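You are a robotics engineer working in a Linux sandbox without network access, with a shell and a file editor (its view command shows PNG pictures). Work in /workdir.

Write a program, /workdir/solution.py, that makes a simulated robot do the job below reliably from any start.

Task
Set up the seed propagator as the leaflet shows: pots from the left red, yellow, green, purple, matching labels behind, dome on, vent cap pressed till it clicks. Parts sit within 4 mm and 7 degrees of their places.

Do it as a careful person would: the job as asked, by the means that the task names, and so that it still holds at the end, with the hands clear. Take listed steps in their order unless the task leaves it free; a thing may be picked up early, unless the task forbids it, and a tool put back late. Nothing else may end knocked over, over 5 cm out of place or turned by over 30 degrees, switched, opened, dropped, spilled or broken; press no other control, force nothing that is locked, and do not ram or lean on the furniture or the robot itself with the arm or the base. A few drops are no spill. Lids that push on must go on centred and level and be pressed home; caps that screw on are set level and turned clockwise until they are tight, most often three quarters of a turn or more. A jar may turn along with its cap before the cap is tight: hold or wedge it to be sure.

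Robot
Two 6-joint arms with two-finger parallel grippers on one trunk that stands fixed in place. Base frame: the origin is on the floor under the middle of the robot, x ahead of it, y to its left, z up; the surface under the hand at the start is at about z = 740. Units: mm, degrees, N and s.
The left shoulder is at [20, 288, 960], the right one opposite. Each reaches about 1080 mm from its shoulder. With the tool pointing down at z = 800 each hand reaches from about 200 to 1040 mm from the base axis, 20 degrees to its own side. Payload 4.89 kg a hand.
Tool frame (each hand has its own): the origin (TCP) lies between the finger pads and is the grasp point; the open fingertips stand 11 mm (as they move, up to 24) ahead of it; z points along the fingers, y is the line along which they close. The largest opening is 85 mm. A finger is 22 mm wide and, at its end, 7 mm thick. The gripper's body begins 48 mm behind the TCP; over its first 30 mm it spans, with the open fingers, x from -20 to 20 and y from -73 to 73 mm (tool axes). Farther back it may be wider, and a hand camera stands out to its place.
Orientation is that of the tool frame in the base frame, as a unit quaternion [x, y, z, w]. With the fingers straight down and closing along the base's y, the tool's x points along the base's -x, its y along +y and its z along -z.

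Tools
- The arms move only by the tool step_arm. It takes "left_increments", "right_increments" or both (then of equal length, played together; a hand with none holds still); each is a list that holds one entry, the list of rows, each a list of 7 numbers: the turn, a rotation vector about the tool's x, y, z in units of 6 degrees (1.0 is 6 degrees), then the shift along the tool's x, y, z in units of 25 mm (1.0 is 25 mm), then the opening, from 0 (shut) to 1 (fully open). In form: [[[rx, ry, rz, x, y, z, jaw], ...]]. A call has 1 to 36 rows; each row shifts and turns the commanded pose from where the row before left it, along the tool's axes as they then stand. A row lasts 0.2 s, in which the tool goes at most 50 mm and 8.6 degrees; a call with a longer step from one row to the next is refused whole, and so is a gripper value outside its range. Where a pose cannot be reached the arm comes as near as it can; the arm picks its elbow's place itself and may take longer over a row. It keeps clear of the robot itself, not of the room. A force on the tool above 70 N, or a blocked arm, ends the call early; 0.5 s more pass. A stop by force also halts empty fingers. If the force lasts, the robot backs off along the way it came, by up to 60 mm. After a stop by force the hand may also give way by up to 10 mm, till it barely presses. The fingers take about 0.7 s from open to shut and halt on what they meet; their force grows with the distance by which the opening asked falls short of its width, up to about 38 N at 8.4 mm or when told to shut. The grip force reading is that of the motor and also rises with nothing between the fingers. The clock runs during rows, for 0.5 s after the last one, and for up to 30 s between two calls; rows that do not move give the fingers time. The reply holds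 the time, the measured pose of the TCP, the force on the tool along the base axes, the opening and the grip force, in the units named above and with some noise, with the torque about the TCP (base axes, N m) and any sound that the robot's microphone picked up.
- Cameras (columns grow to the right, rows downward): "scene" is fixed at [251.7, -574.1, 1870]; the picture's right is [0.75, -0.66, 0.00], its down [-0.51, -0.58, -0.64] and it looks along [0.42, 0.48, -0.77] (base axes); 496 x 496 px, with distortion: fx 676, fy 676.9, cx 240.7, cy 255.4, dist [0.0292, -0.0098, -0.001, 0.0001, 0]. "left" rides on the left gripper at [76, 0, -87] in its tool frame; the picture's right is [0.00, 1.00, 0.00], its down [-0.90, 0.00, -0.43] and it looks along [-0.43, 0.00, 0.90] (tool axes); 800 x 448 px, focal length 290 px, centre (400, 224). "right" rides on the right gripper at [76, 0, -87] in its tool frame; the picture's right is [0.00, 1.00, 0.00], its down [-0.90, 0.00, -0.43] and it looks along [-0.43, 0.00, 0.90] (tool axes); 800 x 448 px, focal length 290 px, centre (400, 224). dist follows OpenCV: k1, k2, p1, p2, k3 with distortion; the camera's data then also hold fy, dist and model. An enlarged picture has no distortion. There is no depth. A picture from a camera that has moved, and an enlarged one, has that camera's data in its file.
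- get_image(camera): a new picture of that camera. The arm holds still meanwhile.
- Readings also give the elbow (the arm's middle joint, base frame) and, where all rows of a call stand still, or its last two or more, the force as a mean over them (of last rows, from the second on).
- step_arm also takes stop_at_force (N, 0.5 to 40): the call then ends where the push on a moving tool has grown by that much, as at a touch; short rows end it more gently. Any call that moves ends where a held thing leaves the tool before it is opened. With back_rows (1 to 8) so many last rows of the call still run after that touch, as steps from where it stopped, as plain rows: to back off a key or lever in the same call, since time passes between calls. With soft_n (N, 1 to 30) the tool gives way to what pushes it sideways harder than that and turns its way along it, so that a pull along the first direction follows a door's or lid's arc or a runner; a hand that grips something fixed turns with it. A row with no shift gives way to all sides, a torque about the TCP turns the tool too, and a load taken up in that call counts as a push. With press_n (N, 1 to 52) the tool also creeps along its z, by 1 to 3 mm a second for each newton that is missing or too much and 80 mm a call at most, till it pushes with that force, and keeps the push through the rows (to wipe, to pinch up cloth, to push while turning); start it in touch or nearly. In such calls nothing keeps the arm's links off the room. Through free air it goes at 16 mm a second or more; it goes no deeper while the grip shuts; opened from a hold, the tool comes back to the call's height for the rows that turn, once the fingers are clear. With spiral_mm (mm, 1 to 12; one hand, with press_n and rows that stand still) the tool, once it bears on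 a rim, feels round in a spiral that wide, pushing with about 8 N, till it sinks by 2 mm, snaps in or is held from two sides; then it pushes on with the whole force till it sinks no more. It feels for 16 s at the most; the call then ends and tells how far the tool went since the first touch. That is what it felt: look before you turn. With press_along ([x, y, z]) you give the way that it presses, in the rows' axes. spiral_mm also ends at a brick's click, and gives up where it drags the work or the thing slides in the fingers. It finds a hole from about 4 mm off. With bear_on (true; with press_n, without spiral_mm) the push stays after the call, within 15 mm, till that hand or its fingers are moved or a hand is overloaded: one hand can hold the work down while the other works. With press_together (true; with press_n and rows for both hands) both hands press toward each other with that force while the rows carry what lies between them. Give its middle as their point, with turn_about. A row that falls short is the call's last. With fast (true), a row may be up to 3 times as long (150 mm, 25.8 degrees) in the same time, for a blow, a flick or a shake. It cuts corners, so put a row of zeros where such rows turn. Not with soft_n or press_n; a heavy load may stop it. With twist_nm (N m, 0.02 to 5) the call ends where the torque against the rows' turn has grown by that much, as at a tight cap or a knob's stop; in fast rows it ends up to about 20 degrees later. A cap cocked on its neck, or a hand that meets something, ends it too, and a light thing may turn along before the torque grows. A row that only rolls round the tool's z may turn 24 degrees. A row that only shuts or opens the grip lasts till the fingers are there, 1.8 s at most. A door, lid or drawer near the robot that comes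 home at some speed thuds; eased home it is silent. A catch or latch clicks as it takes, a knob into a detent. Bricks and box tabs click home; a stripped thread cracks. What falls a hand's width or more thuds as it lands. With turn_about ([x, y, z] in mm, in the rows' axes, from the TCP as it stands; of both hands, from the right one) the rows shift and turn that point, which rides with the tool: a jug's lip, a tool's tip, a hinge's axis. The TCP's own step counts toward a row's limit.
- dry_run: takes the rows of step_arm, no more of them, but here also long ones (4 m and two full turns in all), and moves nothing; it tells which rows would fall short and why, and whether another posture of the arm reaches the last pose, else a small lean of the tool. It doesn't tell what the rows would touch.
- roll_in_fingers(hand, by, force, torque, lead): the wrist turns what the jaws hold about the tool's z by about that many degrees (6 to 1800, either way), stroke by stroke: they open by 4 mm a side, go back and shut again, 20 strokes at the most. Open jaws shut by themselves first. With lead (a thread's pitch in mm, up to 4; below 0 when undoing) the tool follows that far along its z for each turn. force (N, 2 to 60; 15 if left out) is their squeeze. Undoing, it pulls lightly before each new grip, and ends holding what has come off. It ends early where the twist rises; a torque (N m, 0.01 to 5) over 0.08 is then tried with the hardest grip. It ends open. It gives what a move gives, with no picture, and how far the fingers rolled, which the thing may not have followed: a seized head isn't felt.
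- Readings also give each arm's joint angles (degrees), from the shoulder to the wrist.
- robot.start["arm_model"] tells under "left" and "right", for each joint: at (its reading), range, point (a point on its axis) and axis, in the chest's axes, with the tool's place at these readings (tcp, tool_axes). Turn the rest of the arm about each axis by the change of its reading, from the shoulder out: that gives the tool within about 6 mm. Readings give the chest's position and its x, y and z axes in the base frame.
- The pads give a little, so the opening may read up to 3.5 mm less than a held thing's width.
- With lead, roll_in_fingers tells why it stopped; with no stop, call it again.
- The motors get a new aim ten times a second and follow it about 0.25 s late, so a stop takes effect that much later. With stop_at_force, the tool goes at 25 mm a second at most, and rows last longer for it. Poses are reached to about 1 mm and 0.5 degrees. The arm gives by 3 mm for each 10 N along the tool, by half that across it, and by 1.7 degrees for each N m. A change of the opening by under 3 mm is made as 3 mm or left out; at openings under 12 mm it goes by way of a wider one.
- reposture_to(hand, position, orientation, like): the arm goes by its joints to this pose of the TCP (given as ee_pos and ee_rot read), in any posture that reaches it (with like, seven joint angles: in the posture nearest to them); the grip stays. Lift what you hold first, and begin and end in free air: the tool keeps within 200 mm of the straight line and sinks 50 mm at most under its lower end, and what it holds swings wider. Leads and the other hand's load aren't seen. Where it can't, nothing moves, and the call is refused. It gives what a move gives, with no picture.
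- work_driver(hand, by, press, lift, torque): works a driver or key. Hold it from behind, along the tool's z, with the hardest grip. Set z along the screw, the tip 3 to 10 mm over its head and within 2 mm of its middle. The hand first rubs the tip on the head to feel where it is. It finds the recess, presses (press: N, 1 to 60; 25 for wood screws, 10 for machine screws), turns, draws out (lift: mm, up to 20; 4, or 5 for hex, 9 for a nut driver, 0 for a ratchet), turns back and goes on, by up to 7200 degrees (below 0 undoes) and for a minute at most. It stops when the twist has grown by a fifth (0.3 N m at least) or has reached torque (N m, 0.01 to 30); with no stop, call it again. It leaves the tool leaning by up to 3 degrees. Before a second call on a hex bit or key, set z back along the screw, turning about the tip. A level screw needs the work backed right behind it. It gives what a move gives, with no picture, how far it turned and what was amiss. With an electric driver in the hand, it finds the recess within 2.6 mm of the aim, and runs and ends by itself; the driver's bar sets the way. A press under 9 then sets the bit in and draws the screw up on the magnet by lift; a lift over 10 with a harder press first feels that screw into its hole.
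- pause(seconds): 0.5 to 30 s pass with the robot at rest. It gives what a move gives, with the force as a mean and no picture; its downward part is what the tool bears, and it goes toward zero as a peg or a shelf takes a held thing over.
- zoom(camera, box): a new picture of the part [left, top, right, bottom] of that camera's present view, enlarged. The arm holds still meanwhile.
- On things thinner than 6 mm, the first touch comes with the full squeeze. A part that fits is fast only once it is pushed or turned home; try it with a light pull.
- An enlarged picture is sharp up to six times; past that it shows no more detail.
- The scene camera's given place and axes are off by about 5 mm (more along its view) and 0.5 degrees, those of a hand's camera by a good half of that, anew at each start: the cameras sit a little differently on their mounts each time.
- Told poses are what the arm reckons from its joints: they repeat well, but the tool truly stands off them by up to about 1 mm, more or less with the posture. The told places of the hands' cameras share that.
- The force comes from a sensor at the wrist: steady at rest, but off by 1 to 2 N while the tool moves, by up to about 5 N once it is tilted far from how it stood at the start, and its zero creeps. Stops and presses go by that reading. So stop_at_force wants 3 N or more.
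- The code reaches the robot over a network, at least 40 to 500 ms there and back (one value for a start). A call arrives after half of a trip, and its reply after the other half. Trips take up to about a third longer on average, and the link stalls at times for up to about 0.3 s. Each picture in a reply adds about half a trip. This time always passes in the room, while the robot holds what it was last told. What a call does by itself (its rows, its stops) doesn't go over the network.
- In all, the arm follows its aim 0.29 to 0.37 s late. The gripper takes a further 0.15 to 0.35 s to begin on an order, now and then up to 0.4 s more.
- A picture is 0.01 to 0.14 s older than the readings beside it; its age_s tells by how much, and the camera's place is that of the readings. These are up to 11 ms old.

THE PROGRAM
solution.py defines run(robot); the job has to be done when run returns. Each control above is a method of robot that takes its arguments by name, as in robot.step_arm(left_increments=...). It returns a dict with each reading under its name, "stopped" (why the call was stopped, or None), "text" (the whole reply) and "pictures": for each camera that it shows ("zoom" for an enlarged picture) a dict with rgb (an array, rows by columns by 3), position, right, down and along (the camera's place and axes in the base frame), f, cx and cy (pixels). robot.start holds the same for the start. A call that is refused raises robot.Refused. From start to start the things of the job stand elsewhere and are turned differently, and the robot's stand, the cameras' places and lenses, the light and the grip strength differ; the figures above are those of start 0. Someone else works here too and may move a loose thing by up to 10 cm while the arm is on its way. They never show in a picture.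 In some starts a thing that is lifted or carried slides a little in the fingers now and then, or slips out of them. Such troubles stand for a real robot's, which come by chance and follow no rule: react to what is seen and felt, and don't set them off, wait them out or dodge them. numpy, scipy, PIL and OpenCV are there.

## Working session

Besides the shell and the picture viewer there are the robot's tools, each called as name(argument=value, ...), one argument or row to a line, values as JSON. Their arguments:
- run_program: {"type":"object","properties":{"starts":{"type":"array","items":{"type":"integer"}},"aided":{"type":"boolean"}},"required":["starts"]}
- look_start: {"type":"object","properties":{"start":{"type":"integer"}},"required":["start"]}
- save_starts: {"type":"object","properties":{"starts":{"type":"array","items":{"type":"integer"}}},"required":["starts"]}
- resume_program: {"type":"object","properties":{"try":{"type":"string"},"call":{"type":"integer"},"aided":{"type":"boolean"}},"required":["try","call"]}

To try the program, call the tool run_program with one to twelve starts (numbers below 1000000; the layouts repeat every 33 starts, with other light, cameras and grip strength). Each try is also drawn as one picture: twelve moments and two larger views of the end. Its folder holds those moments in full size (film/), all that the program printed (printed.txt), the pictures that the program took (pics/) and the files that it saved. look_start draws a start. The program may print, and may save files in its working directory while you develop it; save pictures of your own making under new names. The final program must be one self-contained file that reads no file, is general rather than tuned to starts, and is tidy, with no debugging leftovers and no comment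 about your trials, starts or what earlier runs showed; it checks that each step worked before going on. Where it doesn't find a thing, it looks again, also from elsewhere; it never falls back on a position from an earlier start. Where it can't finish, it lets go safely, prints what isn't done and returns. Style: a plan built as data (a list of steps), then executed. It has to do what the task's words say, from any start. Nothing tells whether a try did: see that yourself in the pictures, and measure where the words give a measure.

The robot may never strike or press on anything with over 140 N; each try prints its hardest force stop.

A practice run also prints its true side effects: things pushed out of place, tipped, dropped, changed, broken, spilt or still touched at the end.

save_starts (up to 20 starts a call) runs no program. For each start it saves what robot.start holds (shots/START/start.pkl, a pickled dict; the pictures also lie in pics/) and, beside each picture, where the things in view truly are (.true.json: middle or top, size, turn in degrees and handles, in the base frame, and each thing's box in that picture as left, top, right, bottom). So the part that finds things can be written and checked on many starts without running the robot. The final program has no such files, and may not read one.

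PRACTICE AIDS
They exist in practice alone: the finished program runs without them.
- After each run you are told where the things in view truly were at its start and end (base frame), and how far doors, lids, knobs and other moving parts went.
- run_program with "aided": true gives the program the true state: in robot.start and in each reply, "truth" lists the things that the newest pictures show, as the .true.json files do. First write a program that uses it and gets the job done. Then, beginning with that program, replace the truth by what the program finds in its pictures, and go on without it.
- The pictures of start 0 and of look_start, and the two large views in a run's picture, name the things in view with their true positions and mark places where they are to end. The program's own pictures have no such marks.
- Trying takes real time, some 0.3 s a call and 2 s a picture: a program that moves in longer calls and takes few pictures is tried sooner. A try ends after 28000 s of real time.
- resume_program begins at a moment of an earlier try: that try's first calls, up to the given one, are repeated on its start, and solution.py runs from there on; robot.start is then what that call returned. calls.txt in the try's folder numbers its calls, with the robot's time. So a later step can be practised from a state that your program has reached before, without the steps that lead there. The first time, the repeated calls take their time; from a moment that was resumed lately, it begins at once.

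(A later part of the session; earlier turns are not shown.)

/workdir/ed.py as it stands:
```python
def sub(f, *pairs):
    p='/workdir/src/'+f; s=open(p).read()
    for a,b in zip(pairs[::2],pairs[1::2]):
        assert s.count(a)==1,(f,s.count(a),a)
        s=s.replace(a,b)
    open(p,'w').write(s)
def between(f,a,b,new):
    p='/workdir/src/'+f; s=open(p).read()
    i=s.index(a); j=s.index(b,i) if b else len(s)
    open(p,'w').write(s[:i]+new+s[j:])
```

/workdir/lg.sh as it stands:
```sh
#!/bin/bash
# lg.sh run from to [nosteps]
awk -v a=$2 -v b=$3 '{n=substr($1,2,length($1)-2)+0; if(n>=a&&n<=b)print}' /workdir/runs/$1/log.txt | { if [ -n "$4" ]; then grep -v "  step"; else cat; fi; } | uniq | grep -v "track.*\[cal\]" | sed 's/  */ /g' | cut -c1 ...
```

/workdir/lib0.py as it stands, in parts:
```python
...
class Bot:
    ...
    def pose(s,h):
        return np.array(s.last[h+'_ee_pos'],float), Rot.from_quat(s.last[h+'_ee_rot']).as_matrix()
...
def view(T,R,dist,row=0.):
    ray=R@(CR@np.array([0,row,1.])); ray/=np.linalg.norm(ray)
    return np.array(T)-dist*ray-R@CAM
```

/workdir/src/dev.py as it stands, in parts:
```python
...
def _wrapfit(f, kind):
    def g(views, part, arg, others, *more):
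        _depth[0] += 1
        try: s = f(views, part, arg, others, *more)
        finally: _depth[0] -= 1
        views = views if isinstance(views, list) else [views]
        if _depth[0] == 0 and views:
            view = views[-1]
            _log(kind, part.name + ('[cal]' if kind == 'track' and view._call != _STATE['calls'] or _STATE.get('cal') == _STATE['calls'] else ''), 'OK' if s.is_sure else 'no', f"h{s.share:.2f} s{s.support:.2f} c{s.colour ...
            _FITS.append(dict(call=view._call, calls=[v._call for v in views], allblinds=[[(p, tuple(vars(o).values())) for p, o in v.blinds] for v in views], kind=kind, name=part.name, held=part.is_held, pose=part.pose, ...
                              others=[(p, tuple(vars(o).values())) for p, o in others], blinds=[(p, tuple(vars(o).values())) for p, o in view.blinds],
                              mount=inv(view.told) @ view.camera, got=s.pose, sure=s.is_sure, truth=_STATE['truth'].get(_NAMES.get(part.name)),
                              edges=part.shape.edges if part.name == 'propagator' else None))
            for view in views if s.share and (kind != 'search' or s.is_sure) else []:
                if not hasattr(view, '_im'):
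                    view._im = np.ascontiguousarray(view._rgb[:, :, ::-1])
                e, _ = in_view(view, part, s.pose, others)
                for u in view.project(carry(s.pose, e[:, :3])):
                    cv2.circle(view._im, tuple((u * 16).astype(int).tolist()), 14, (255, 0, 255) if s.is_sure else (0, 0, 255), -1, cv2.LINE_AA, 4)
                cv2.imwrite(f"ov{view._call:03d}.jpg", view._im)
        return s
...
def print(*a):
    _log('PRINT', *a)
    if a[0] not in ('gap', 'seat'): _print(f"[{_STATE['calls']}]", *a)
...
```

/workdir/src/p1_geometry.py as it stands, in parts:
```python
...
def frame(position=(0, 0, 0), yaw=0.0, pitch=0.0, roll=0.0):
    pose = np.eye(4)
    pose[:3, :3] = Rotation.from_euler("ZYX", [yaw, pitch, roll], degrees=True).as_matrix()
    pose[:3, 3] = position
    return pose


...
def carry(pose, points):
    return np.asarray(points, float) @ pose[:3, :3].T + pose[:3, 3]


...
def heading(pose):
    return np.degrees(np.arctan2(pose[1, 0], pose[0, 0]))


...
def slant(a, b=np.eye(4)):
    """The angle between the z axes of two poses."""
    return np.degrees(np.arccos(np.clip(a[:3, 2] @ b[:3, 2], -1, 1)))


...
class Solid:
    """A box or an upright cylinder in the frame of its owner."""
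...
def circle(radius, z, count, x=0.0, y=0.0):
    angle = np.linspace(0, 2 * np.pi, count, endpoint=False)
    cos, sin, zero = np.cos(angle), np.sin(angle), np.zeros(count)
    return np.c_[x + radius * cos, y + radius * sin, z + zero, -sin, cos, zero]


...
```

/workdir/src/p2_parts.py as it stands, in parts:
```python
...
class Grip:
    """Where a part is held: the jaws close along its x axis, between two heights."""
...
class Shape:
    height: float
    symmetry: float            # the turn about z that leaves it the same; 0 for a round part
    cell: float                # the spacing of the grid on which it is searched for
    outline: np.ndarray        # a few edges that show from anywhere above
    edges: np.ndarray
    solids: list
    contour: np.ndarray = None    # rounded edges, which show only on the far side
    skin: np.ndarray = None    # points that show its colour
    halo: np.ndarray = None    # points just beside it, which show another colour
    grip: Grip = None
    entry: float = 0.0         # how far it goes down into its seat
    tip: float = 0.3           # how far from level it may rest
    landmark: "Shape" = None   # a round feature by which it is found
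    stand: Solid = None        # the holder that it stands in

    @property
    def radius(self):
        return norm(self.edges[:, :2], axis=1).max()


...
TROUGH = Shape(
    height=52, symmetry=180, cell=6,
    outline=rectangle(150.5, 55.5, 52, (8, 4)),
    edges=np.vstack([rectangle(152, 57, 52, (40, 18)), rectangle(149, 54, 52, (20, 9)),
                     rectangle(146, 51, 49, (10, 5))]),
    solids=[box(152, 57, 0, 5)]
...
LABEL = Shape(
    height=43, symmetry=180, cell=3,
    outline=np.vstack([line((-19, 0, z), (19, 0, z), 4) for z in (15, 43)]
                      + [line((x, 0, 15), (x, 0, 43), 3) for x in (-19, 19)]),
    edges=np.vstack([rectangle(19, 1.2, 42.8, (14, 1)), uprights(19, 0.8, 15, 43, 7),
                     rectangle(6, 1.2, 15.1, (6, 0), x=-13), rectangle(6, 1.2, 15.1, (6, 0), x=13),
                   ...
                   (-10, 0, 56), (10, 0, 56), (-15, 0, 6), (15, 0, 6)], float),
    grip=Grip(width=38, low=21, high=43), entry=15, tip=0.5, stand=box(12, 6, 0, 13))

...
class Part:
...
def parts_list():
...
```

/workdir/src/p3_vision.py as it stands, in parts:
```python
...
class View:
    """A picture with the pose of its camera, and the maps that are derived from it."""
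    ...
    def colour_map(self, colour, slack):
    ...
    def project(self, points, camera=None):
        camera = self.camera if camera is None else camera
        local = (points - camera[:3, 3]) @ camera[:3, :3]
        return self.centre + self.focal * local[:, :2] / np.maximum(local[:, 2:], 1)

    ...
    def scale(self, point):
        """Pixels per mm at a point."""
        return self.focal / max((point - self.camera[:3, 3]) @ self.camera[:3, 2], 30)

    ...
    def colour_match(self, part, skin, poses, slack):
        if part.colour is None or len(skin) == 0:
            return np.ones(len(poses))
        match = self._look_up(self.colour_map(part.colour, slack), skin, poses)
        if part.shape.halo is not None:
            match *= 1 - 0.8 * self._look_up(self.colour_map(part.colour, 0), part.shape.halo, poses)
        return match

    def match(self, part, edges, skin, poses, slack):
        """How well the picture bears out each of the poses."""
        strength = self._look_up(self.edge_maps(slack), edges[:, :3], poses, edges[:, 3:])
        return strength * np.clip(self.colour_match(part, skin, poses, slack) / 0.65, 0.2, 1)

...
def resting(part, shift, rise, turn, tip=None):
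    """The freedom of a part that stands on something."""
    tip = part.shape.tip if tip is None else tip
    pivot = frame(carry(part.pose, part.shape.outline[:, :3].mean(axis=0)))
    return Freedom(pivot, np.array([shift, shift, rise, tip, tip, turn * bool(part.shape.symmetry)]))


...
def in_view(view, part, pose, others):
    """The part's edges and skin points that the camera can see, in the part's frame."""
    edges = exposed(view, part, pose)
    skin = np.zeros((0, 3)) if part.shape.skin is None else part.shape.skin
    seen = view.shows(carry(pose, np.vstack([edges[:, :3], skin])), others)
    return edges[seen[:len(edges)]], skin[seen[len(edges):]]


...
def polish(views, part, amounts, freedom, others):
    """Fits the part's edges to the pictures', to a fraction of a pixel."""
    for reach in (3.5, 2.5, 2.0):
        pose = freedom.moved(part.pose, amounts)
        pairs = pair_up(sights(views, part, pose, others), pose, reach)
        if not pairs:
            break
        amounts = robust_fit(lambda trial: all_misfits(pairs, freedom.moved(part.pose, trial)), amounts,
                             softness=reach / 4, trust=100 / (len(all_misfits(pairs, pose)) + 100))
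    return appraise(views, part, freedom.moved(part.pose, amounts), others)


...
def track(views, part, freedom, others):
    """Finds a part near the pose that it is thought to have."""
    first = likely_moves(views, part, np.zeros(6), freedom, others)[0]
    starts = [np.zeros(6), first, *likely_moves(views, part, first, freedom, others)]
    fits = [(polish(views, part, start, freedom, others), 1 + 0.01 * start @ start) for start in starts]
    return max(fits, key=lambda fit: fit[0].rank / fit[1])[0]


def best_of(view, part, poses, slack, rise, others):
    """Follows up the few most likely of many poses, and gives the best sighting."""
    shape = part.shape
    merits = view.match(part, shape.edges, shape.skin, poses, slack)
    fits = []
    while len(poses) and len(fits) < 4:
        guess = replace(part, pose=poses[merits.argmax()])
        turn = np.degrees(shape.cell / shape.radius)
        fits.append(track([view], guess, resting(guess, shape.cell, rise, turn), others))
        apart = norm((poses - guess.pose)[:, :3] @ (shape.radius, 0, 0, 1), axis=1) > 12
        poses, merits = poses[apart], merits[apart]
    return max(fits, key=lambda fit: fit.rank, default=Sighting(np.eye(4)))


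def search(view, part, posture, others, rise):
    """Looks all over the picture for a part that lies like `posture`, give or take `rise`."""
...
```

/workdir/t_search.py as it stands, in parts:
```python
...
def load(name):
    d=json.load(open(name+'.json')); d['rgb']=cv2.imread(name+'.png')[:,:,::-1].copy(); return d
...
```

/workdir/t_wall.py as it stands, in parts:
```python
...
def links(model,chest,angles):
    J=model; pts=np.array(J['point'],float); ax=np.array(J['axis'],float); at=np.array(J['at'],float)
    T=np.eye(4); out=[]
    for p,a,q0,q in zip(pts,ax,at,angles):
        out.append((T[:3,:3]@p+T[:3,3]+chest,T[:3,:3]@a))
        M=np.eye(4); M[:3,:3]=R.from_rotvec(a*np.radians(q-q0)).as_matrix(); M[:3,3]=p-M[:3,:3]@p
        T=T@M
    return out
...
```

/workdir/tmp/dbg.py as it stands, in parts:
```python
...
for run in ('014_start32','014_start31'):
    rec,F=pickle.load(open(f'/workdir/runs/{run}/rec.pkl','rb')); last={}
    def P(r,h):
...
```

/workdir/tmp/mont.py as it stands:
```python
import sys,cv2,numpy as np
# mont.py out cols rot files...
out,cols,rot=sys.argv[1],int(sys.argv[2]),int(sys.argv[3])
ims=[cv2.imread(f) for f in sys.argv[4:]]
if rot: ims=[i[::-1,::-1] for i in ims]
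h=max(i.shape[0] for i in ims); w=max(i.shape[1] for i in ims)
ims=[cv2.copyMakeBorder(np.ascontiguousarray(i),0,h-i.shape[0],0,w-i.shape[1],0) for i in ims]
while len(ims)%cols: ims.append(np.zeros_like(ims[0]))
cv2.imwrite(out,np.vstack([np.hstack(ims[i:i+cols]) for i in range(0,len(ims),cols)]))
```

run_program(
  starts=[34,36,40,41,42,45],
  aided=true,
)

```text
start 34: the program ran to its end; ended at 363 s after 184 calls; force stops 0; side effects: none; picture: runs/018_start34/film.png
truly, at the start (base frame, mm): stoneware trough middle [802.0, 90.0, 766.0], turned -90.0 degrees; pot plate middle [817.0, 326.0, 769.0], turned 0.0 degrees; clear dome middle [817.0, 454.0, 798.0], turned 0.0 degrees; red seedling pot middle [791.0, -212.0, 778.0], turned -88.0 degrees; tomato label middle [852.0, -123.0, 773.0], turned -88.0 degrees; yellow seedling pot middle [700.0, -129.0, 778.0], turned -88.0 degrees; pepper label middle [898.0, -207.0, 773.0], turned -88.0 degrees; green seedling pot middle [787.0, -126.0, 778.0], turned -88.0 degrees; basil label middle [856.0, -209.0, 773.0], turned -88.0 degrees; purple seedling pot middle [704.0, -215.0, 778.0], turned -88.0 degrees; eggplant label middle [894.0, -121.0, 773.0], turned -88.0 degrees; vent cap middle [942.0, -162.0, 760.0], turned -88.0 degrees; seedling board middle [814.0, -168.0, 753.0], turned -88.0 degrees; yellow t-shirt middle [987.0, -385.0, 746.0], its own corners (two of the hem, then the upper outer ends) [[821.0, -509.0, 742.0], [1153.0, -509.0, 742.0], [1055.0, -406.0, 745.0], [918.0, -401.0, 745.0]], the middle of its top edge [987.0, -485.0, 746.0], 51% lying open; dome board middle [817.0, 390.0, 746.0], turned -90.0 degrees
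truly, at the end (base frame, mm): stoneware trough middle [802.0, 90.0, 766.0], turned -90.0 degrees; pot plate middle [814.0, 279.0, 791.0], turned 1.0 degrees; clear dome middle [809.0, 228.0, 847.0], turned -1.0 degrees; red seedling pot middle [758.0, -213.0, 778.0], turned -89.0 degrees; tomato label middle [858.0, -125.0, 767.0], turned -77.0 degrees; yellow seedling pot middle [723.0, -139.0, 778.0], turned -85.0 degrees; pepper label middle [898.0, -207.0, 773.0], turned -88.0 degrees; green seedling pot middle [813.0, -140.0, 778.0], turned -86.0 degrees; basil label middle [856.0, -209.0, 773.0], turned -88.0 degrees; purple seedling pot middle [704.0, -215.0, 778.0], turned -88.0 degrees; eggplant label middle [921.0, -121.0, 760.0], turned -88.0 degrees; vent cap middle [942.0, -163.0, 760.0], turned -88.0 degrees; propagator leaflet middle [1085.0, 82.0, 873.0], turned -91.0 degrees; seedling board middle [814.0, -168.0, 753.0], turned -88.0 degrees; dome board middle [817.0, 390.0, 746.0], turned -90.0 degrees
[80] green label neither hand can take the green label to its place
[80] cap neither hand can take the cap to its place
[80] yellow label neither hand can take the yellow label to its place
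calls 184 cpu 58

start 36: the program ran to its end; ended at 427 s after 200 calls; force stops 0; side effects: none; picture: runs/018_start36/film.png
truly, at the start (base frame, mm): stoneware trough middle [802.0, 140.0, 766.0], turned -90.0 degrees; pot plate middle [817.0, 376.0, 769.0], turned 0.0 degrees; clear dome middle [826.0, 498.0, 798.0], turned -178.0 degrees; red seedling pot middle [792.0, -163.0, 778.0], turned -90.0 degrees; tomato label middle [857.0, -77.0, 773.0], turned -90.0 degrees; yellow seedling pot middle [705.0, -77.0, 778.0], turned -90.0 degrees; pepper label middle [899.0, -163.0, 773.0], turned -90.0 degrees; green seedling pot middle [792.0, -77.0, 778.0], turned -90.0 degrees; basil label middle [857.0, -163.0, 773.0], turned -90.0 degrees; purple seedling pot middle [681.0, -150.0, 778.0], turned -99.0 degrees; eggplant label middle [899.0, -77.0, 773.0], turned -90.0 degrees; vent cap middle [945.0, -120.0, 760.0], turned -90.0 degrees; seedling board middle [817.0, -120.0, 753.0], turned -90.0 degrees; dome board middle [817.0, 440.0, 746.0], turned -90.0 degrees
truly, at the end (base frame, mm): stoneware trough middle [802.0, 140.0, 766.0], turned -90.0 degrees; pot plate middle [811.0, 336.0, 789.0], turned 0.0 degrees; clear dome middle [808.0, 604.0, 787.0], turned 180.0 degrees; red seedling pot middle [809.0, -164.0, 778.0], turned -85.0 degrees; tomato label middle [873.0, -77.0, 767.0], turned -90.0 degrees; yellow seedling pot middle [731.0, -83.0, 778.0], turned -90.0 degrees; pepper label middle [897.0, -163.0, 773.0], turned -90.0 degrees; green seedling pot middle [788.0, -101.0, 778.0], turned -86.0 degrees; basil label middle [836.0, -126.0, 753.0], turned -87.0 degrees; purple seedling pot middle [681.0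, -150.0, 778.0], turned -99.0 degrees; eggplant label middle [899.0, -77.0, 773.0], turned -90.0 degrees; vent cap middle [945.0, -120.0, 760.0], turned -90.0 degrees; dome board middle [817.0, 440.0, 746.0], turned -90.0 degrees; propagator leaflet middle [1095.0, 117.0, 873.0], turned -90.0 degrees; seedling board middle [817.0, -120.0, 753.0], turned -90.0 degrees
[76] cap the cap isn't between the fingers
calls 200 cpu 51

start 40: the program ran to its end; ended at 175 s after 62 calls; force stops 0; side effects: none; picture: runs/018_start40/film.png
truly, at the start (base frame, mm): stoneware trough middle [852.0, 40.0, 766.0], turned -90.0 degrees; pot plate middle [867.0, 276.0, 769.0], turned 0.0 degrees; clear dome middle [867.0, 404.0, 798.0], turned 0.0 degrees; red seedling pot middle [842.0, -263.0, 778.0], turned -90.0 degrees; tomato label middle [907.0, -177.0, 773.0], turned -90.0 degrees; yellow seedling pot middle [755.0, -177.0, 778.0], turned -90.0 degrees; pepper label middle [949.0, -263.0, 773.0], turned -90.0 degrees; green seedling pot middle [830.0, -186.0, 778.0], turned 162.0 degrees; basil label middle [907.0, -263.0, 773.0], turned -90.0 degrees; purple seedling pot middle [755.0, -263.0, 778.0], turned -90.0 degrees; eggplant label middle [949.0, -177.0, 773.0], turned -90.0 degrees; vent cap middle [995.0, -220.0, 760.0], turned -90.0 degrees; dome board middle [867.0, 340.0, 746.0], turned -90.0 degrees; seedling board middle [867.0, -220.0, 753.0], turned -90.0 degrees
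truly, at the end (base frame, mm): stoneware trough middle [852.0, 40.0, 766.0], turned -90.0 degrees; pot plate middle [867.0, 276.0, 769.0], turned 0.0 degrees; clear dome middle [867.0, 404.0, 798.0], turned 0.0 degrees; red seedling pot middle [842.0, -263.0, 778.0], turned -90.0 degrees; tomato label middle [907.0, -177.0, 773.0], turned -90.0 degrees; yellow seedling pot middle [755.0, -177.0, 778.0], turned -90.0 degrees; pepper label middle [949.0, -263.0, 773.0], turned -90.0 degrees; green seedling pot middle [830.0, -186.0, 778.0], turned 162.0 degrees; basil label middle [907.0, -263.0, 773.0], turned -90.0 degrees; purple seedling pot middle [755.0, -263.0, 778.0], turned -90.0 degrees; eggplant label middle [949.0, -177.0, 773.0], turned -90.0 degrees; vent cap middle [995.0, -220.0, 760.0], turned -90.0 degrees; seedling board middle [867.0, -220.0, 753.0], turned -90.0 degrees
[62] Trying to find all parts: not found: yellow label.
[62] Not done: find all parts; drop
calls 62 cpu 52

start 41: the program ran to its end; ended at 361 s after 177 calls; force stops 0; side effects: none; picture: runs/018_start41/film.png
truly, at the start (base frame, mm): stoneware trough middle [802.0, 140.0, 766.0], turned -90.0 degrees; pot plate middle [805.0, 388.0, 769.0], turned -1.0 degrees; clear dome middle [822.0, 544.0, 798.0], turned 3.0 degrees; red seedling pot middle [780.0, -171.0, 778.0], turned -171.0 degrees; tomato label middle [852.0, -67.0, 773.0], turned -88.0 degrees; yellow seedling pot middle [700.0, -72.0, 778.0], turned -88.0 degrees; pepper label middle [897.0, -152.0, 773.0], turned -88.0 degrees; green seedling pot middle [777.0, -74.0, 778.0], turned 129.0 degrees; basil label middle [855.0, -153.0, 773.0], turned -88.0 degrees; purple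 seedling pot middle [703.0, -158.0, 778.0], turned -88.0 degrees; eggplant label middle [894.0, -66.0, 773.0], turned -88.0 degrees; vent cap middle [941.0, -107.0, 760.0], turned -88.0 degrees; seedling board middle [813.0, -111.0, 753.0], turned -88.0 degrees
truly, at the end (base frame, mm): stoneware trough middle [802.0, 140.0, 766.0], turned -90.0 degrees; pot plate middle [806.0, 345.0, 769.0], turned -1.0 degrees; clear dome middle [789.0, 603.0, 787.0], turned 2.0 degrees; red seedling pot middle [810.0, -163.0, 776.0], turned 179.0 degrees; yellow seedling pot middle [721.0, -81.0, 778.0], turned -86.0 degrees; pepper label middle [899.0, -150.0, 774.0], turned -87.0 degrees; purple seedling pot middle [703.0, -158.0, 778.0], turned -88.0 degrees; eggplant label middle [892.0, -5.0, 741.0], turned -13.0 degrees; vent cap middle [949.0, -108.0, 760.0], turned -89.0 degrees; dome board middle [817.0, 440.0, 746.0], turned -90.0 degrees; propagator leaflet middle [1088.0, 127.0, 873.0], turned -90.0 degrees; seedling board middle [813.0, -111.0, 753.0], turned -88.0 degrees
truly, parts that move: laundry lamp switch turns from -12 (shut) to 12 (open) degrees: 12 at the start, 12 to 12 on the way, 12 at the end
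[74] cap the left arm was stopped: stopped in row 8 (left hand): the arm was blocked (forearm on something outside); the commanded pose is now the measured one
[75] yellow label neither hand can take the yellow label to its place
calls 177 cpu 43

start 42: the program ran to its end; ended at 375 s after 182 calls; force stops 0; side effects: none; picture: runs/018_start42/film.png
truly, at the start (base frame, mm): stoneware trough middle [802.0, 140.0, 766.0], turned -90.0 degrees; pot plate middle [817.0, 376.0, 769.0], turned 0.0 degrees; clear dome middle [836.0, 531.0, 798.0], turned -162.0 degrees; red seedling pot middle [792.0, -163.0, 778.0], turned -90.0 degrees; tomato label middle [857.0, -77.0, 773.0], turned -90.0 degrees; yellow seedling pot middle [705.0, -77.0, 778.0], turned -90.0 degrees; pepper label middle [899.0, -163.0, 773.0], turned -90.0 degrees; green seedling pot middle [792.0, -77.0, 778.0], turned -90.0 degrees; basil label middle [857.0, -163.0, 773.0], turned -90.0 degrees; purple seedling pot middle [705.0, -163.0, 778.0], turned -90.0 degrees; eggplant label middle [899.0, -77.0, 773.0], turned -90.0 degrees; vent cap middle [945.0, -120.0, 760.0], turned -90.0 degrees; seedling board middle [817.0, -120.0, 753.0], turned -90.0 degrees
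truly, at the end (base frame, mm): stoneware trough middle [802.0, 140.0, 766.0], turned -90.0 degrees; pot plate middle [814.0, 333.0, 790.0], turned 0.0 degrees; clear dome middle [755.0, 631.0, 787.0], turned -168.0 degrees; red seedling pot middle [641.0, -69.0, 764.0], turned 34.0 degrees; yellow seedling pot middle [735.0, -81.0, 778.0], turned -87.0 degrees; pepper label middle [899.0, -163.0, 773.0], turned -90.0 degrees; green seedling pot middle [817.0, -68.0, 778.0], turned -86.0 degrees; basil label middle [833.0, -143.0, 753.0], turned -87.0 degrees; purple seedling pot middle [705.0, -163.0, 778.0], turned -90.0 degrees; eggplant label middle [901.0, -76.0, 773.0], turned -90.0 degrees; vent cap middle [945.0, -120.0, 760.0], turned -90.0 degrees; dome board middle [817.0, 440.0, 746.0], turned -90.0 degrees; propagator leaflet middle [1095.0, 156.0, 873.0], turned -89.0 degrees
[76] cap the cap isn't between the fingers
[78] yellow label neither hand can take the yellow label to its place
calls 182 cpu 45

start 45: the program ran to its end; ended at 411 s after 198 calls; force stops 0; side effects: none; picture: runs/018_start45/film.png
truly, at the start (base frame, mm): stoneware trough middle [802.0, 140.0, 766.0], turned -90.0 degrees; pot plate middle [817.0, 376.0, 769.0], turned 0.0 degrees; clear dome middle [817.0, 504.0, 798.0], turned 0.0 degrees; red seedling pot middle [792.0, -163.0, 778.0], turned -90.0 degrees; tomato label middle [857.0, -77.0, 773.0], turned -90.0 degrees; yellow seedling pot middle [705.0, -77.0, 778.0], turned -90.0 degrees; pepper label middle [899.0, -163.0, 773.0], turned -90.0 degrees; green seedling pot middle [805.0, -70.0, 778.0], turned 29.0 degrees; basil label middle [857.0, -163.0, 773.0], turned -90.0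 degrees; purple seedling pot middle [681.0, -154.0, 778.0], turned 60.0 degrees; eggplant label middle [899.0, -77.0, 773.0], turned -90.0 degrees; vent cap middle [945.0, -120.0, 760.0], turned -90.0 degrees; seedling board middle [817.0, -120.0, 753.0], turned -90.0 degrees; dome board middle [817.0, 440.0, 746.0], turned -90.0 degrees; yellow t-shirt middle [987.0, -335.0, 746.0], its own corners (two of the hem, then the upper outer ends) [[821.0, -459.0, 742.0], [1153.0, -459.0, 742.0], [1055.0, -356.0, 745.0], [918.0, -351.0, 745.0]], the middle of its top edge [987.0, -435.0, 746.0], 51% lying open
truly, at the end (base frame, mm): stoneware trough middle [802.0, 140.0, 766.0], turned -90.0 degrees; pot plate middle [817.0, 335.0, 790.0], turned -1.0 degrees; clear dome middle [824.0, 604.0, 787.0], turned -1.0 degrees; red seedling pot middle [816.0, -175.0, 778.0], turned -88.0 degrees; tomato label middle [875.0, -75.0, 762.0], turned -131.0 degrees; yellow seedling pot middle [733.0, -75.0, 778.0], turned -88.0 degrees; pepper label middle [872.0, -115.0, 755.0], turned -86.0 degrees; green seedling pot middle [823.0, -71.0, 778.0], turned 29.0 degrees; basil label middle [836.0, -134.0, 753.0], turned -92.0 degrees; purple seedling pot middle [681.0, -154.0, 778.0], turned 59.0 degrees; eggplant label middle [908.0, -79.0, 767.0], turned -87.0 degrees; vent cap middle [945.0, -121.0, 760.0], turned -90.0 degrees; propagator leaflet middle [1093.0, 137.0, 873.0], turned -90.0 degrees; dome board middle [817.0, 440.0, 746.0], turned -90.0 degrees; seedling board middle [817.0, -121.0, 753.0], turned -90.0 degrees
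[76] cap the cap isn't between the fingers
calls 198 cpu 47
```

```bash
cd /workdir && ./lg.sh 018_start41 70 75 | cut -c1-170; echo; ./lg.sh 018_start36 71 76| cut -c1-170; echo; grep "yellow label" runs/018_start40/log.txt | cut -c1-150 | awk 'NR%2==1'; grep -h DROP runs/018*/log.txt | sed 's/.*DROP //' | sort | tr '\n' ';' | sed 's/\.0//g'
```

```text
[70] track cap OK h0.39 s0.86 c0.56 m0.53 [ 942.4 -107.2 752.1] 0.0 t0.2 ERR [ 1.4 -0.2 0.1] 0.0 tilt 0.2/0
[71] step left 1 [934.9, -101.4, 780.6] F [1.4, -2.7, 6.3] w 37.8 t 168.5 
[72] step left 6 [935.0, -101.7, 796.5] F [2.3, -2.3, 2.3] w 37.8 t 170.7 
[73] step left 5 [934.8, -101.8, 847.0] F [2.1, -2.7, 2.0] w 37.8 t 172.6 
[74] step left 9 [930.9, -94.2, 850.6] F [3.7, -4.7, 4.7] w 37.8 t 175.0 stopped in row 8 (left hand): the arm was blocked (forearm on something outside); the commanded p
[74] PRINT cap the left arm was stopped: stopped in row 8 (left hand): the arm was blocked (forearm on something outside); the commanded pose is now the measured one
[75] step left 6 [931.3, -94.3, 868.9] F [3.4, -4.4, 3.6] w 37.8 t 177.2 ['the left forearm leant on something, up to 6 N', 'stops so far: 1']
[75] PRINT yellow label neither hand can take the yellow label to its place
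[75] route purple label left lean 20 yaw 1 turn 0

[71] DROP green label ([835.0, -127.0, 753.0], -89.0, 90)
[71] route cap left lean 35 yaw -40 turn -130
[72] step left 9 [938.2, -113.6, 814.9] F [0.6, -0.4, 0.0] w 50.5 t 187.8 
[73] track cap OK h0.75 s0.93 c0.76 m0.71 [ 944.2 -121.2 750.7] -0.0 t0.1 ERR [-0.8 -1.2 -1.3] 0.0 tilt 0.1/0
[74] step left 1 [936.7, -115.4, 798.9] F [0.8, -0.6, -0.4] w 50.5 t 189.8 
[75] step left 8 {'stop_at_force': 6.0} [936.7, -115.2, 777.0] F [0.9, -0.8, -0.3] w 50.5 t 192.4 
[76] track cap no h0.00 s0.00 c0.00 m0.00 [ 944.2 -121.2 750.7] -0.0 t0.1 ERR [-0.8 -1.2 -1.3] 0.0 tilt 0.1/0
[76] PRINT cap the cap isn't between the fingers

[33] search yellow label no h1.00 s0.45 c0.31 m0.22 [887.4 226.  751.9] 0.0 t0.1 ERR [-6.160e+01  4.891e+02  4.000e-01] -90.0 tilt 0.1/0
[35] search yellow label OK h0.50 s0.81 c0.82 m0.61 [ 783.9 -188.   751.9] 104.3 t0.1 ERR [-165.1   75.     0.4] 14.3 tilt 0.1/0
[38] search yellow label OK h0.72 s0.55 c0.46 m0.36 [ 766.3 -155.6  752. ] 149.4 t0.0 ERR [-182.7  107.4    0.5] 59.4 tilt 0.0/0
[40] search yellow label no h1.00 s0.70 c0.03 m0.12 [ 925.4 -147.   752. ] 179.9 t0.3 ERR [-23.6 116.1   0.5] 89.9 tilt 0.3/0
[43] search yellow label no h1.00 s0.31 c0.25 m0.13 [1019.9  616.4  752.6] -176.1 t0.1 ERR [ 70.9 879.4   1.1] -86.1 tilt 0.1/0
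[46] search yellow label no h0.00 s0.00 c0.00 m0.00 [0. 0. 0.] 0.0 t0.0 ERR [-949.   263.  -751.5] -90.0 tilt 0.0/0
[48] search yellow label no h0.95 s0.46 c0.58 m0.48 [ 988.6 -328.6  751.9] 0.5 t0.1 ERR [ 39.6 -65.7   0.4] -89.5 tilt 0.1/0
[51] search yellow label no h1.00 s0.56 c0.35 m0.26 [862.8 228.8 751.7] 0.3 t0.0 ERR [-8.620e+01  4.918e+02  2.000e-01] -89.7 tilt 0.0/0
[53] search yellow label no h0.69 s0.39 c0.66 m0.32 [ 767.1 -155.9  751.9] 142.0 t0.0 ERR [-181.9  107.1    0.4] 52.0 tilt 0.0/0
[56] search yellow label OK h0.58 s0.67 c0.49 m0.17 [ 764.9 -152.7  752. ] 3.6 t0.1 ERR [-184.1  110.3    0.5] -86.4 tilt 0.1/0
[59] search yellow label no h1.00 s0.62 c0.23 m0.19 [910.4 219.3 752. ] 0.4 t0.0 ERR [-38.6 482.3   0.5] -89.6 tilt 0.0/0
[62] search yellow label no h0.74 s0.37 c0.64 m0.55 [1058.3 -327.4  752. ] 174.0 t0.1 ERR [109.4 -64.4   0.5] 84.0 tilt 0.1/0
[62] PRINT Trying to find all parts: not found: yellow label.
dome ([755, 631, 787], -168, 93);dome ([789, 603, 787], 2, 93);dome ([808, 604, 787], 180, 93);dome ([809, 228, 847], -1, 10);dome ([824, 604, 787], -1, 93);green label ([833, -143, 753], -87, 90);green label ([835, -127, 753], -89, 90);green label ([836, -133, 753], -92, 90);green label ([870, -152, 763], -88, 62);green pot ([788, -102, 778], -86, 0);green pot ([805, -90, 778], 128, 0);green pot ([813, -140, 778], -86, 0);green pot ([817, -68, 778], -86, 0);green pot ([823, -71, 778], 29, 0);plate ([806, 345, 769], -1, 0);plate ([810, 334, 790], 0, 27);plate ([814, 278, 791], 0, 29);plate ([814, 333, 790], 0, 27);plate ([816, 332, 790], 0, 28);purple label ([892, -5, 741], -13, 90);purple label ([899, -77, 773], -90, 0);purple label ([901, -76, 773], -90, 11);purple label ([908, -79, 767], -87, 90);purple label ([921, -121, 760], -88, 70);red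 label ([836, -76, 762], -78, 113);red label ([837, -30, 750], -88, 90);red label ([858, -125, 767], -77, 90);red label ([868, -78, 767], -117, 90);red label ([873, -77, 767], -90, 89);red pot ([641, -69, 764], 34, 76);red pot ([758, -213, 778], -89, 0);red pot ([809, -164, 778], -85, 0);red pot ([810, -163, 776], 179, 76);red pot ([816, -175, 778], -88, 0);yellow label ([872, -114, 755], -86, 87);yellow label ([897, -163, 773], -90, 5);yellow pot ([721, -81, 778], -86, 0);yellow pot ([723, -139, 778], -85, 0);yellow pot ([731, -83, 778], -90, 0);yellow pot ([733, -75, 778], -88, 0);yellow pot ([735, -81, 778], -87, 0);
```

```bash
cd /workdir && python3 - <<'EOF'
from t_wall import *
np.set_printoptions(precision=0,suppress=True,linewidth=200)
rec=pickle.load(open('runs/018_start41/rec.pkl','rb'))[0]; st=rec[0][2]
for i in (66,68,69,71,72,73,74,75,76,77):
    n,kw,r=rec[i]
    if 'left_joint angles' not in r: continue
    L=links(st['arm_model']['left'],np.array(st['chest position']),r['left_joint angles'])
    print(i,np.array(r['left_joint angles']),np.array(r['left_elbow']),[p for p,a in L[4:]],np.array(r['left_ee_pos']),r['left_wrist_force'],r['clock'],'R',np.array(r['right_ee_pos']))
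print(st['chest position'],st['arm_model']['left']['point'][0])
print(rec[74][2]['text'][-300:])
EOF
ls runs/018_start41/film
```

```text
66 [ 22.  76.   0.  30. 140.  86.  -7.] [ 439.  258. 1065.] [array([788., 115., 957.]), array([740.,  -2., 957.]), array([865., -62., 931.])] [ 936. -102.  815.] [2.1, -2.9, 3.0] 161.1 R [ 451. -350.  999.]
68 [ 22.  76.   0.  32. 143.  86.  -6.] [ 439.  257. 1062.] [array([784., 115., 941.]), array([736.,  -2., 941.]), array([862., -62., 917.])] [ 933. -102.  801.] [2.2, -2.7, 2.9] 162.8 R [ 451. -350.  999.]
69 [ 22.  78.   0.  31. 144.  85.  -6.] [ 443.  257. 1049.] [array([786., 118., 921.]), array([738.,  -0., 921.]), array([864., -60., 896.])] [ 935. -102.  781.] [1.9, -1.2, 6.7] 165.4 R [ 451. -350. 1000.]
71 [ 22.  78.   0.  30. 143.  85.  -7.] [ 443.  257. 1047.] [array([787., 117., 921.]), array([739.,  -0., 921.]), array([865., -61., 896.])] [ 935. -101.  781.] [1.4, -2.7, 6.3] 168.5 R [ 451. -350.  999.]
72 [ 22.  77.   0.  31. 142.  85.  -7.] [ 441.  258. 1057.] [array([787., 117., 939.]), array([739.,  -0., 939.]), array([865., -60., 914.])] [ 935. -102.  796.] [2.3, -2.3, 2.3] 170.7 R [ 451. -350.  999.]
73 [ 22.  73.   0.  31. 139.  85.  -6.] [ 434.  260. 1083.] [array([787., 117., 989.]), array([739.,  -0., 989.]), array([865., -60., 964.])] [ 935. -102.  847.] [2.1, -2.7, 2.0] 172.6 R [ 451. -350.  999.]
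74 [ 21.  75.   0.  48. 189.  82.  -4.] [ 440.  267. 1072.] [array([746., 149., 856.]), array([701.,  30., 856.]), array([818., -30., 907.])] [931. -94. 851.] [3.7, -4.7, 4.7] 175.0 R [ 451. -350.  999.]
75 [ 21.  73.   0.  49. 188.  82.  -4.] [ 437.  268. 1084.] [array([747., 150., 875.]), array([702.,  31., 875.]), array([819., -29., 926.])] [931. -94. 869.] [3.4, -4.4, 3.6] 177.2 R [ 451. -350.  999.]
76 [ 24.  70.   0.  29. 118.  99.  24.] [ 422.  248. 1102.] [array([ 774.,   88., 1038.]), array([ 722.,  -27., 1038.]), array([843., -66., 975.])] [891. -65. 842.] [1.9, -1.3, 0.8] 180.5 R [ 451. -350.  999.]
[0.0, -0.1, 960.0] [60.0, 420.0, 0.0]
0.0]
the left forearm leant on something, up to 33 N
chest position: [-0.1, -0.1, 960.0]
chest axes: [[1.0, 0.0, 0.0001], [0.0, 1.0, 0.0], [-0.0001, 0.0, 1.0]]
stops so far: 1
stopped in row 8 (left hand): the arm was blocked (forearm on something outside); the commanded pose is now the measured one
00_0s.png
01_21s.png
02_44s.png
03_74s.png
04_111s.png
05_132s.png
06_157s.png
07_185s.png
08_222s.png
09_262s.png
10_311s.png
11_361s.png
```

```bash
cd /workdir && python3 tmp/mont.py tmp/a.png 2 0 runs/018_start40/ov038.jpg runs/018_start40/ov040.jpg runs/018_start40/ov048.jpg runs/018_start36/ov076.jpg; python3 -c "
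from PIL import Image; print(Image.open('/workdir/tmp/a.png').size)"
```

```text
(1600, 896)
```

View /workdir/tmp/a.png

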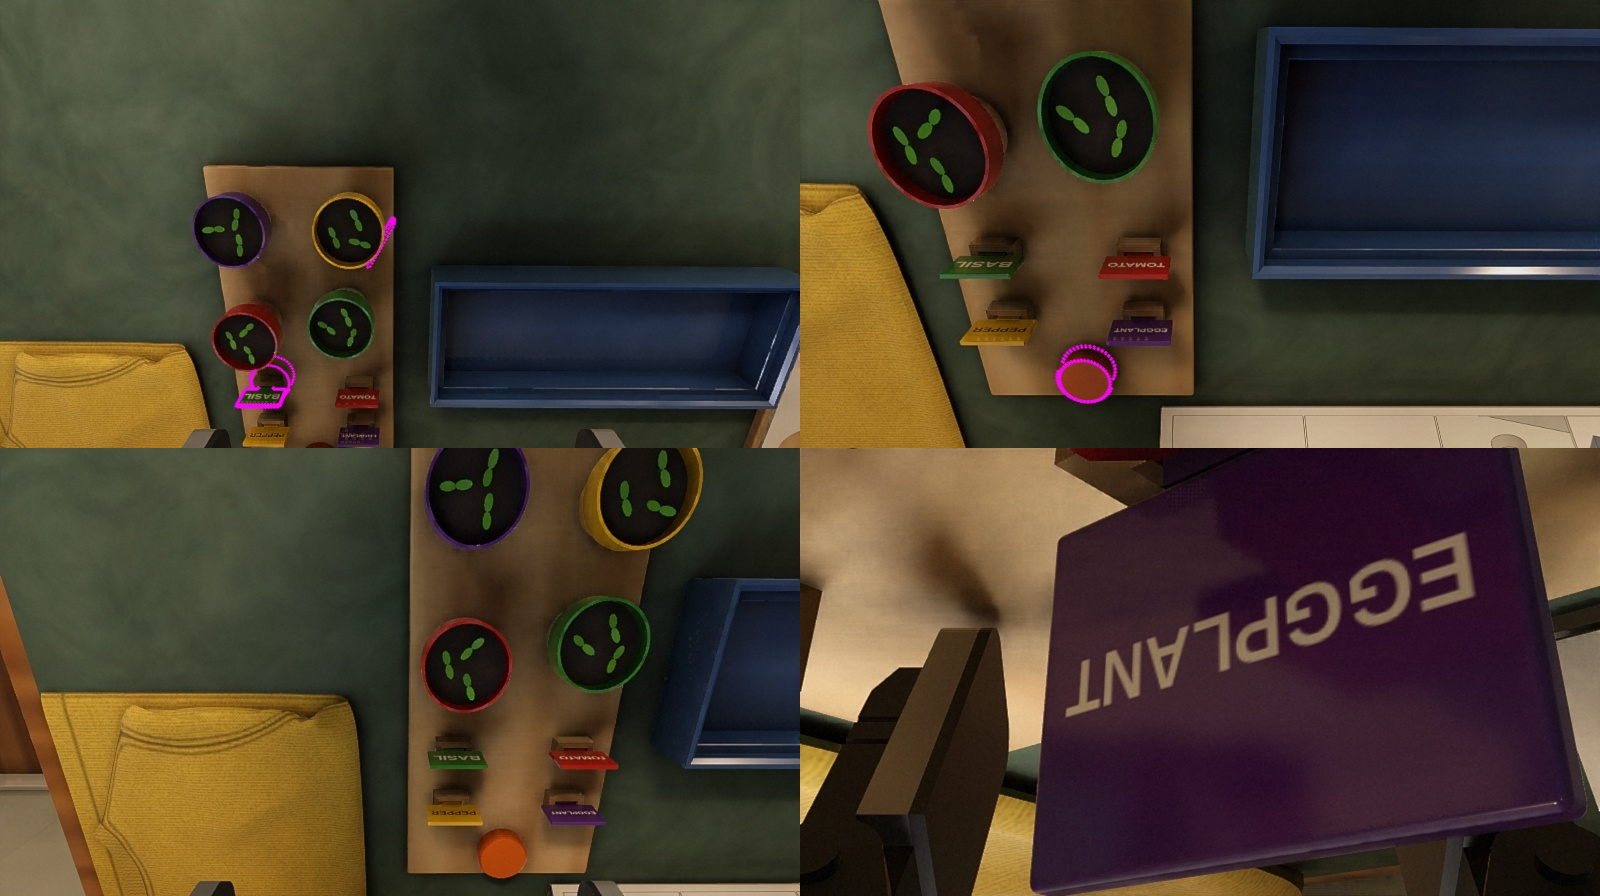

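```bash
cd /workdir && cat > harness.py <<'EOF'
import sys,glob,time,pickle,numpy as np,cv2
exec(''.join(open(f).read() for f in sorted(glob.glob('/workdir/src/p[1-7]*_*.py'))))
np.set_printoptions(precision=2,suppress=True,linewidth=200)
def fits(run):
    rec,F=pickle.load(open(f'/workdir/runs/{run}/rec.pkl','rb')); P=parts_list(); cache={}
    def one(call,blinds,mount):
        if call not in cache:
            if len(cache)>6: cache.clear()
            d=dict(rec[call][2]['pictures']['zoom']); d['rgb']=cv2.imdecode(d['rgb'],1)
            cache[call]=View(d,mount,[(p,Solid(*o)) for p,o in blinds]); cache[call].rgb=d['rgb']
        cache[call].camera=cache[call].told@mount
        return cache[call]
    for f in F:
        def views(f=f): return [one(c,b,f['mount']) for c,b in zip(f.get('calls',[f['call']]),f.get('allblinds') or [f['blinds']])]
        part=Part('propagator',replace(TROUGH,edges=f['edges'],solids=[],skin=None)) if f['name']=='propagator' else P[f['name']]
        yield f,views,replace(part,pose=f['pose'],is_held=f.get('held',False)),[(p,Solid(*o)) for p,o in f['others']]
def overlay(v,part,pose,others,col=(255,0,255),im=None):
    im=np.ascontiguousarray(v.rgb[:,:,::-1]) if im is None else im
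    for u in v.project(carry(pose,in_view(v,part,pose,others)[0][:,:3])): cv2.circle(im,tuple((u*16).astype(int).tolist()),14,col,-1,cv2.LINE_AA,4)
    return im
def brief(s): return f"h{s.share:.2f} s{s.support:.2f} c{s.colour:.2f} m{s.merit:.2f} {s.pose[:3,3].round(1)} {heading(s.pose):.0f} t{slant(s.pose):.0f}"
EOF
cat > /tmp/t1.py <<'EOF'
import sys; sys.path.insert(0,'/workdir')
from harness import *
done=set()
for f,views,part,others in fits('018_start40'):
    if f['kind']=='search' and f['name']=='yellow label' and f['call'] in (40,48) and f['call'] not in done:
        done.add(f['call']); v=views()[0]
        true=frame((949,-263,752),-90); g=replace(part,pose=true)
        s=track([v],g,resting(g,3,1,5),others); print(f['call'],'true',brief(s))
        slack=int(round(0.7*3*v.scale(true[:3,3])))
        print(' slack',slack,'col',v.colour_match(part,LABEL.skin,s.pose[None],slack),'outline',v.match(part,LABEL.outline,LABEL.skin,s.pose[None],slack),'edges',v.match(part,LABEL.edges,LABEL.skin,s.pose[None],slack))
        def hsv(P): 
            u=v.project(carry(s.pose,P)).astype(int); return v.hsv[u[:,1],u[:,0]]
        print(' skin',hsv(LABEL.skin).round(2).tolist()); print(' halo',hsv(LABEL.halo).round(2).tolist())
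        cv2.imwrite(f'/workdir/tmp/c{f["call"]}.png',(v.colour_map('yellow',0)*255).astype(np.uint8))
EOF
python3 /tmp/t1.py | sed 's/\(\.[0-9][0-9]\)[0-9]*/\1/g'; python3 tmp/mont.py tmp/a.png 2 0 tmp/c40.png tmp/c48.png
```

```text
40 true h1.00 s0.89 c0.91 m0.72 [ 948.9 -264.   752.1] -90 t0
 slack 3 col [0.91] outline [0.72] edges [0.62]
 skin [[36.0, 0.98, 89.45], [37.45, 0.85, 138.82], [36.63, 0.94, 97.34], [37.79, 0.83, 144.96], [37.22, 0.93, 111.87], [38.49, 0.85, 153.69], [37.84, 0.89, 131.03], [40.04, 0.98, 149.28]]
 halo [[31.29, 0.60, 90.62], [31.48, 0.63, 82.36], [78.47, 0.31, 54.81], [72.94, 0.30, 52.79], [32.45, 0.55, 148.16], [72.51, 0.31, 53.81], [29.79, 0.68, 32.5], [28.21, 0.72, 81.06]]
48 true h1.00 s1.00 c0.98 m0.72 [ 948.5 -264.1  751.9] -90 t0
 slack 3 col [0.98] outline [0.75] edges [0.68]
 skin [[37.56, 0.98, 120.95], [39.45, 0.98, 157.08], [36.97, 0.93, 115.98], [39.04, 0.98, 150.75], [37.49, 0.93, 119.16], [39.18, 0.98, 146.71], [37.81, 0.93, 122.41], [39.20, 0.95, 152.86]]
 halo [[30.15, 0.57, 139.77], [29.95, 0.58, 133.80], [32.95, 0.56, 125.69], [32.27, 0.56, 130.16], [29.59, 0.60, 78.66], [33.72, 0.56, 105.23], [28.76, 0.67, 74.79], [30.85, 0.55, 91.31]]
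```

```bash
cd /workdir && cat > /tmp/t1.py <<'EOF'
import sys; sys.path.insert(0,'/workdir')
import harness
from harness import *
done=set()
def bo(view, part, poses, slack, rise, others):
    shape=part.shape
    merits = view.match(part, shape.edges, shape.skin, poses, slack); col=view.colour_match(part,shape.skin,poses,slack)
    d=norm(poses[:,:2,3]-(949,-263),axis=1); print(len(poses),'near true',(d<5).sum(), merits[d<5].max(initial=0))
    for k in range(8):
        i=merits.argmax(); print('  ',poses[i,:3,3],round(heading(poses[i])),merits[i].round(2),col[i].round(2))
        apart = norm((poses - poses[i])[:, :3] @ (shape.radius, 0, 0, 1), axis=1) > 12
        poses, merits,col = poses[apart], merits[apart],col[apart]
harness.best_of=bo
for f,views,part,others in fits('018_start40'):
    if f['kind']=='search' and f['name']=='yellow label' and f['call'] in (40,48) and f['call'] not in done:
        done.add(f['call']); v=views()[0]
        search(v,part,frame((0,0,752)),others,1.0)
EOF
python3 /tmp/t1.py
```

```text
960 near true 61 0.56930983
   [ 964.3 -145.4  752. ] 176 0.71 0.53
   [ 946.3 -145.4  752. ] 176 0.7 0.52
   [ 955.3 -145.4  752. ] 0 0.65 0.47
   [ 925.3 -145.4  752. ] 176 0.63 0.47
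   [ 970.3 -145.4  752. ] 0 0.58 0.43
   [ 949.3 -265.4  752. ] 94 0.57 0.93
   [ 904.3 -145.4  752. ] 176 0.56 0.41
   [ 886.3 -145.4  752. ] 176 0.54 0.4
960 near true 46 0.65611255
   [ 990.06 -328.09  752.  ] 0 0.87 0.7
   [ 990.06 -328.09  752.  ] 176 0.86 0.83
   [ 969.06 -328.09  752.  ] 176 0.83 0.64
   [ 969.06 -328.09  752.  ] 0 0.79 0.6
   [ 942.06 -328.09  752.  ] 176 0.77 0.61
   [1005.06 -328.09  752.  ] 0 0.72 0.7
   [ 918.06 -328.09  752.  ] 0 0.71 0.57
   [ 903.06 -331.09  752.  ] 176 0.66 0.56
```

```bash
cd /workdir && cat > /tmp/e3.py <<'EOF'
import sys; sys.path.insert(0,'/workdir')
from ed import *
sub('p2_parts.py','''    grip: Grip = None
''','''    is_flat: bool = False      # seen edge on, it looks like any straight edge
    grip: Grip = None
''','''    grip=Grip(width=38, low=21, high=43)''','''    is_flat=True, grip=Grip(width=38, low=21, high=43)''')
sub('p3_vision.py','''part.shape.halo, poses)
        return match
''','''part.shape.halo, poses)
        if part.shape.is_flat:
            rays = poses[:, :3, 3] - self.camera[:3, 3]
            match *= np.clip(5 * np.abs((rays * poses[:, :3, 1]).sum(axis=1)) / norm(rays, axis=1), 0.3, 1)
        return match
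''','while len(poses) and len(fits) < 4:','while len(poses) and len(fits) < 5:')
EOF
python3 /tmp/e3.py; python3 /tmp/t1.py | head -20; cat > /tmp/t2.py <<'EOF'
import sys; sys.path.insert(0,'/workdir')
from harness import *
tiles=[]
for r in (34,36,41,42,45):
  for f,views,part,others in fits(f'018_start{r}'):
    if f['kind']=='drop' and f['truth'] and f['truth']['tilt']>3 and 'label' in f['name']:
        v=views()[1]; c=np.array(f['truth']['centre'],float); u=v.project(c[None])[0]
        im=cv2.getRectSubPix(np.ascontiguousarray(v.rgb[:,:,::-1]),(150,150),tuple(u.tolist()))
        im=cv2.resize(im,(260,260),interpolation=cv2.INTER_CUBIC); cv2.putText(im,f"{r} {f['name'][:3]} {f['truth']['tilt']}",(3,14),0,.5,(255,255,255),1); tiles.append(im)
while len(tiles)%5: tiles.append(tiles[0]*0)
cv2.imwrite('/workdir/tmp/a.png',np.vstack([np.hstack(tiles[i:i+5]) for i in range(0,len(tiles),5)]))
EOF
python3 /tmp/t2.py
```

```text
960 near true 64 0.56930983
   [ 949.3 -265.4  752. ] 94 0.57 0.93
   [ 952.3 -277.4  752. ] 106 0.49 0.65
   [ 940.3 -268.4  752. ] 118 0.47 0.62
   [ 955.3 -268.4  752. ] 71 0.47 0.65
   [ 946.3 -253.4  752. ] 106 0.44 0.66
   [ 880.3 -331.4  752. ] 24 0.43 0.72
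   [ 868.3 -334.4  752. ] 82 0.42 0.69
   [ 952.3 -256.4  752. ] 71 0.42 0.73
960 near true 53 0.65611255
   [ 948.06 -265.09  752.  ] 94 0.66 0.97
   [ 882.06 -334.09  752.  ] 24 0.55 0.65
   [ 864.06 -457.09  752.  ] 82 0.54 0.52
   [ 864.06 -472.09  752.  ] 82 0.54 0.54
   [ 864.06 -505.09  752.  ] 82 0.53 0.6
   [ 864.06 -439.09  752.  ] 82 0.52 0.52
   [ 864.06 -487.09  752.  ] 82 0.52 0.54
   [ 990.06 -328.09  752.  ] 12 0.52 0.45
```

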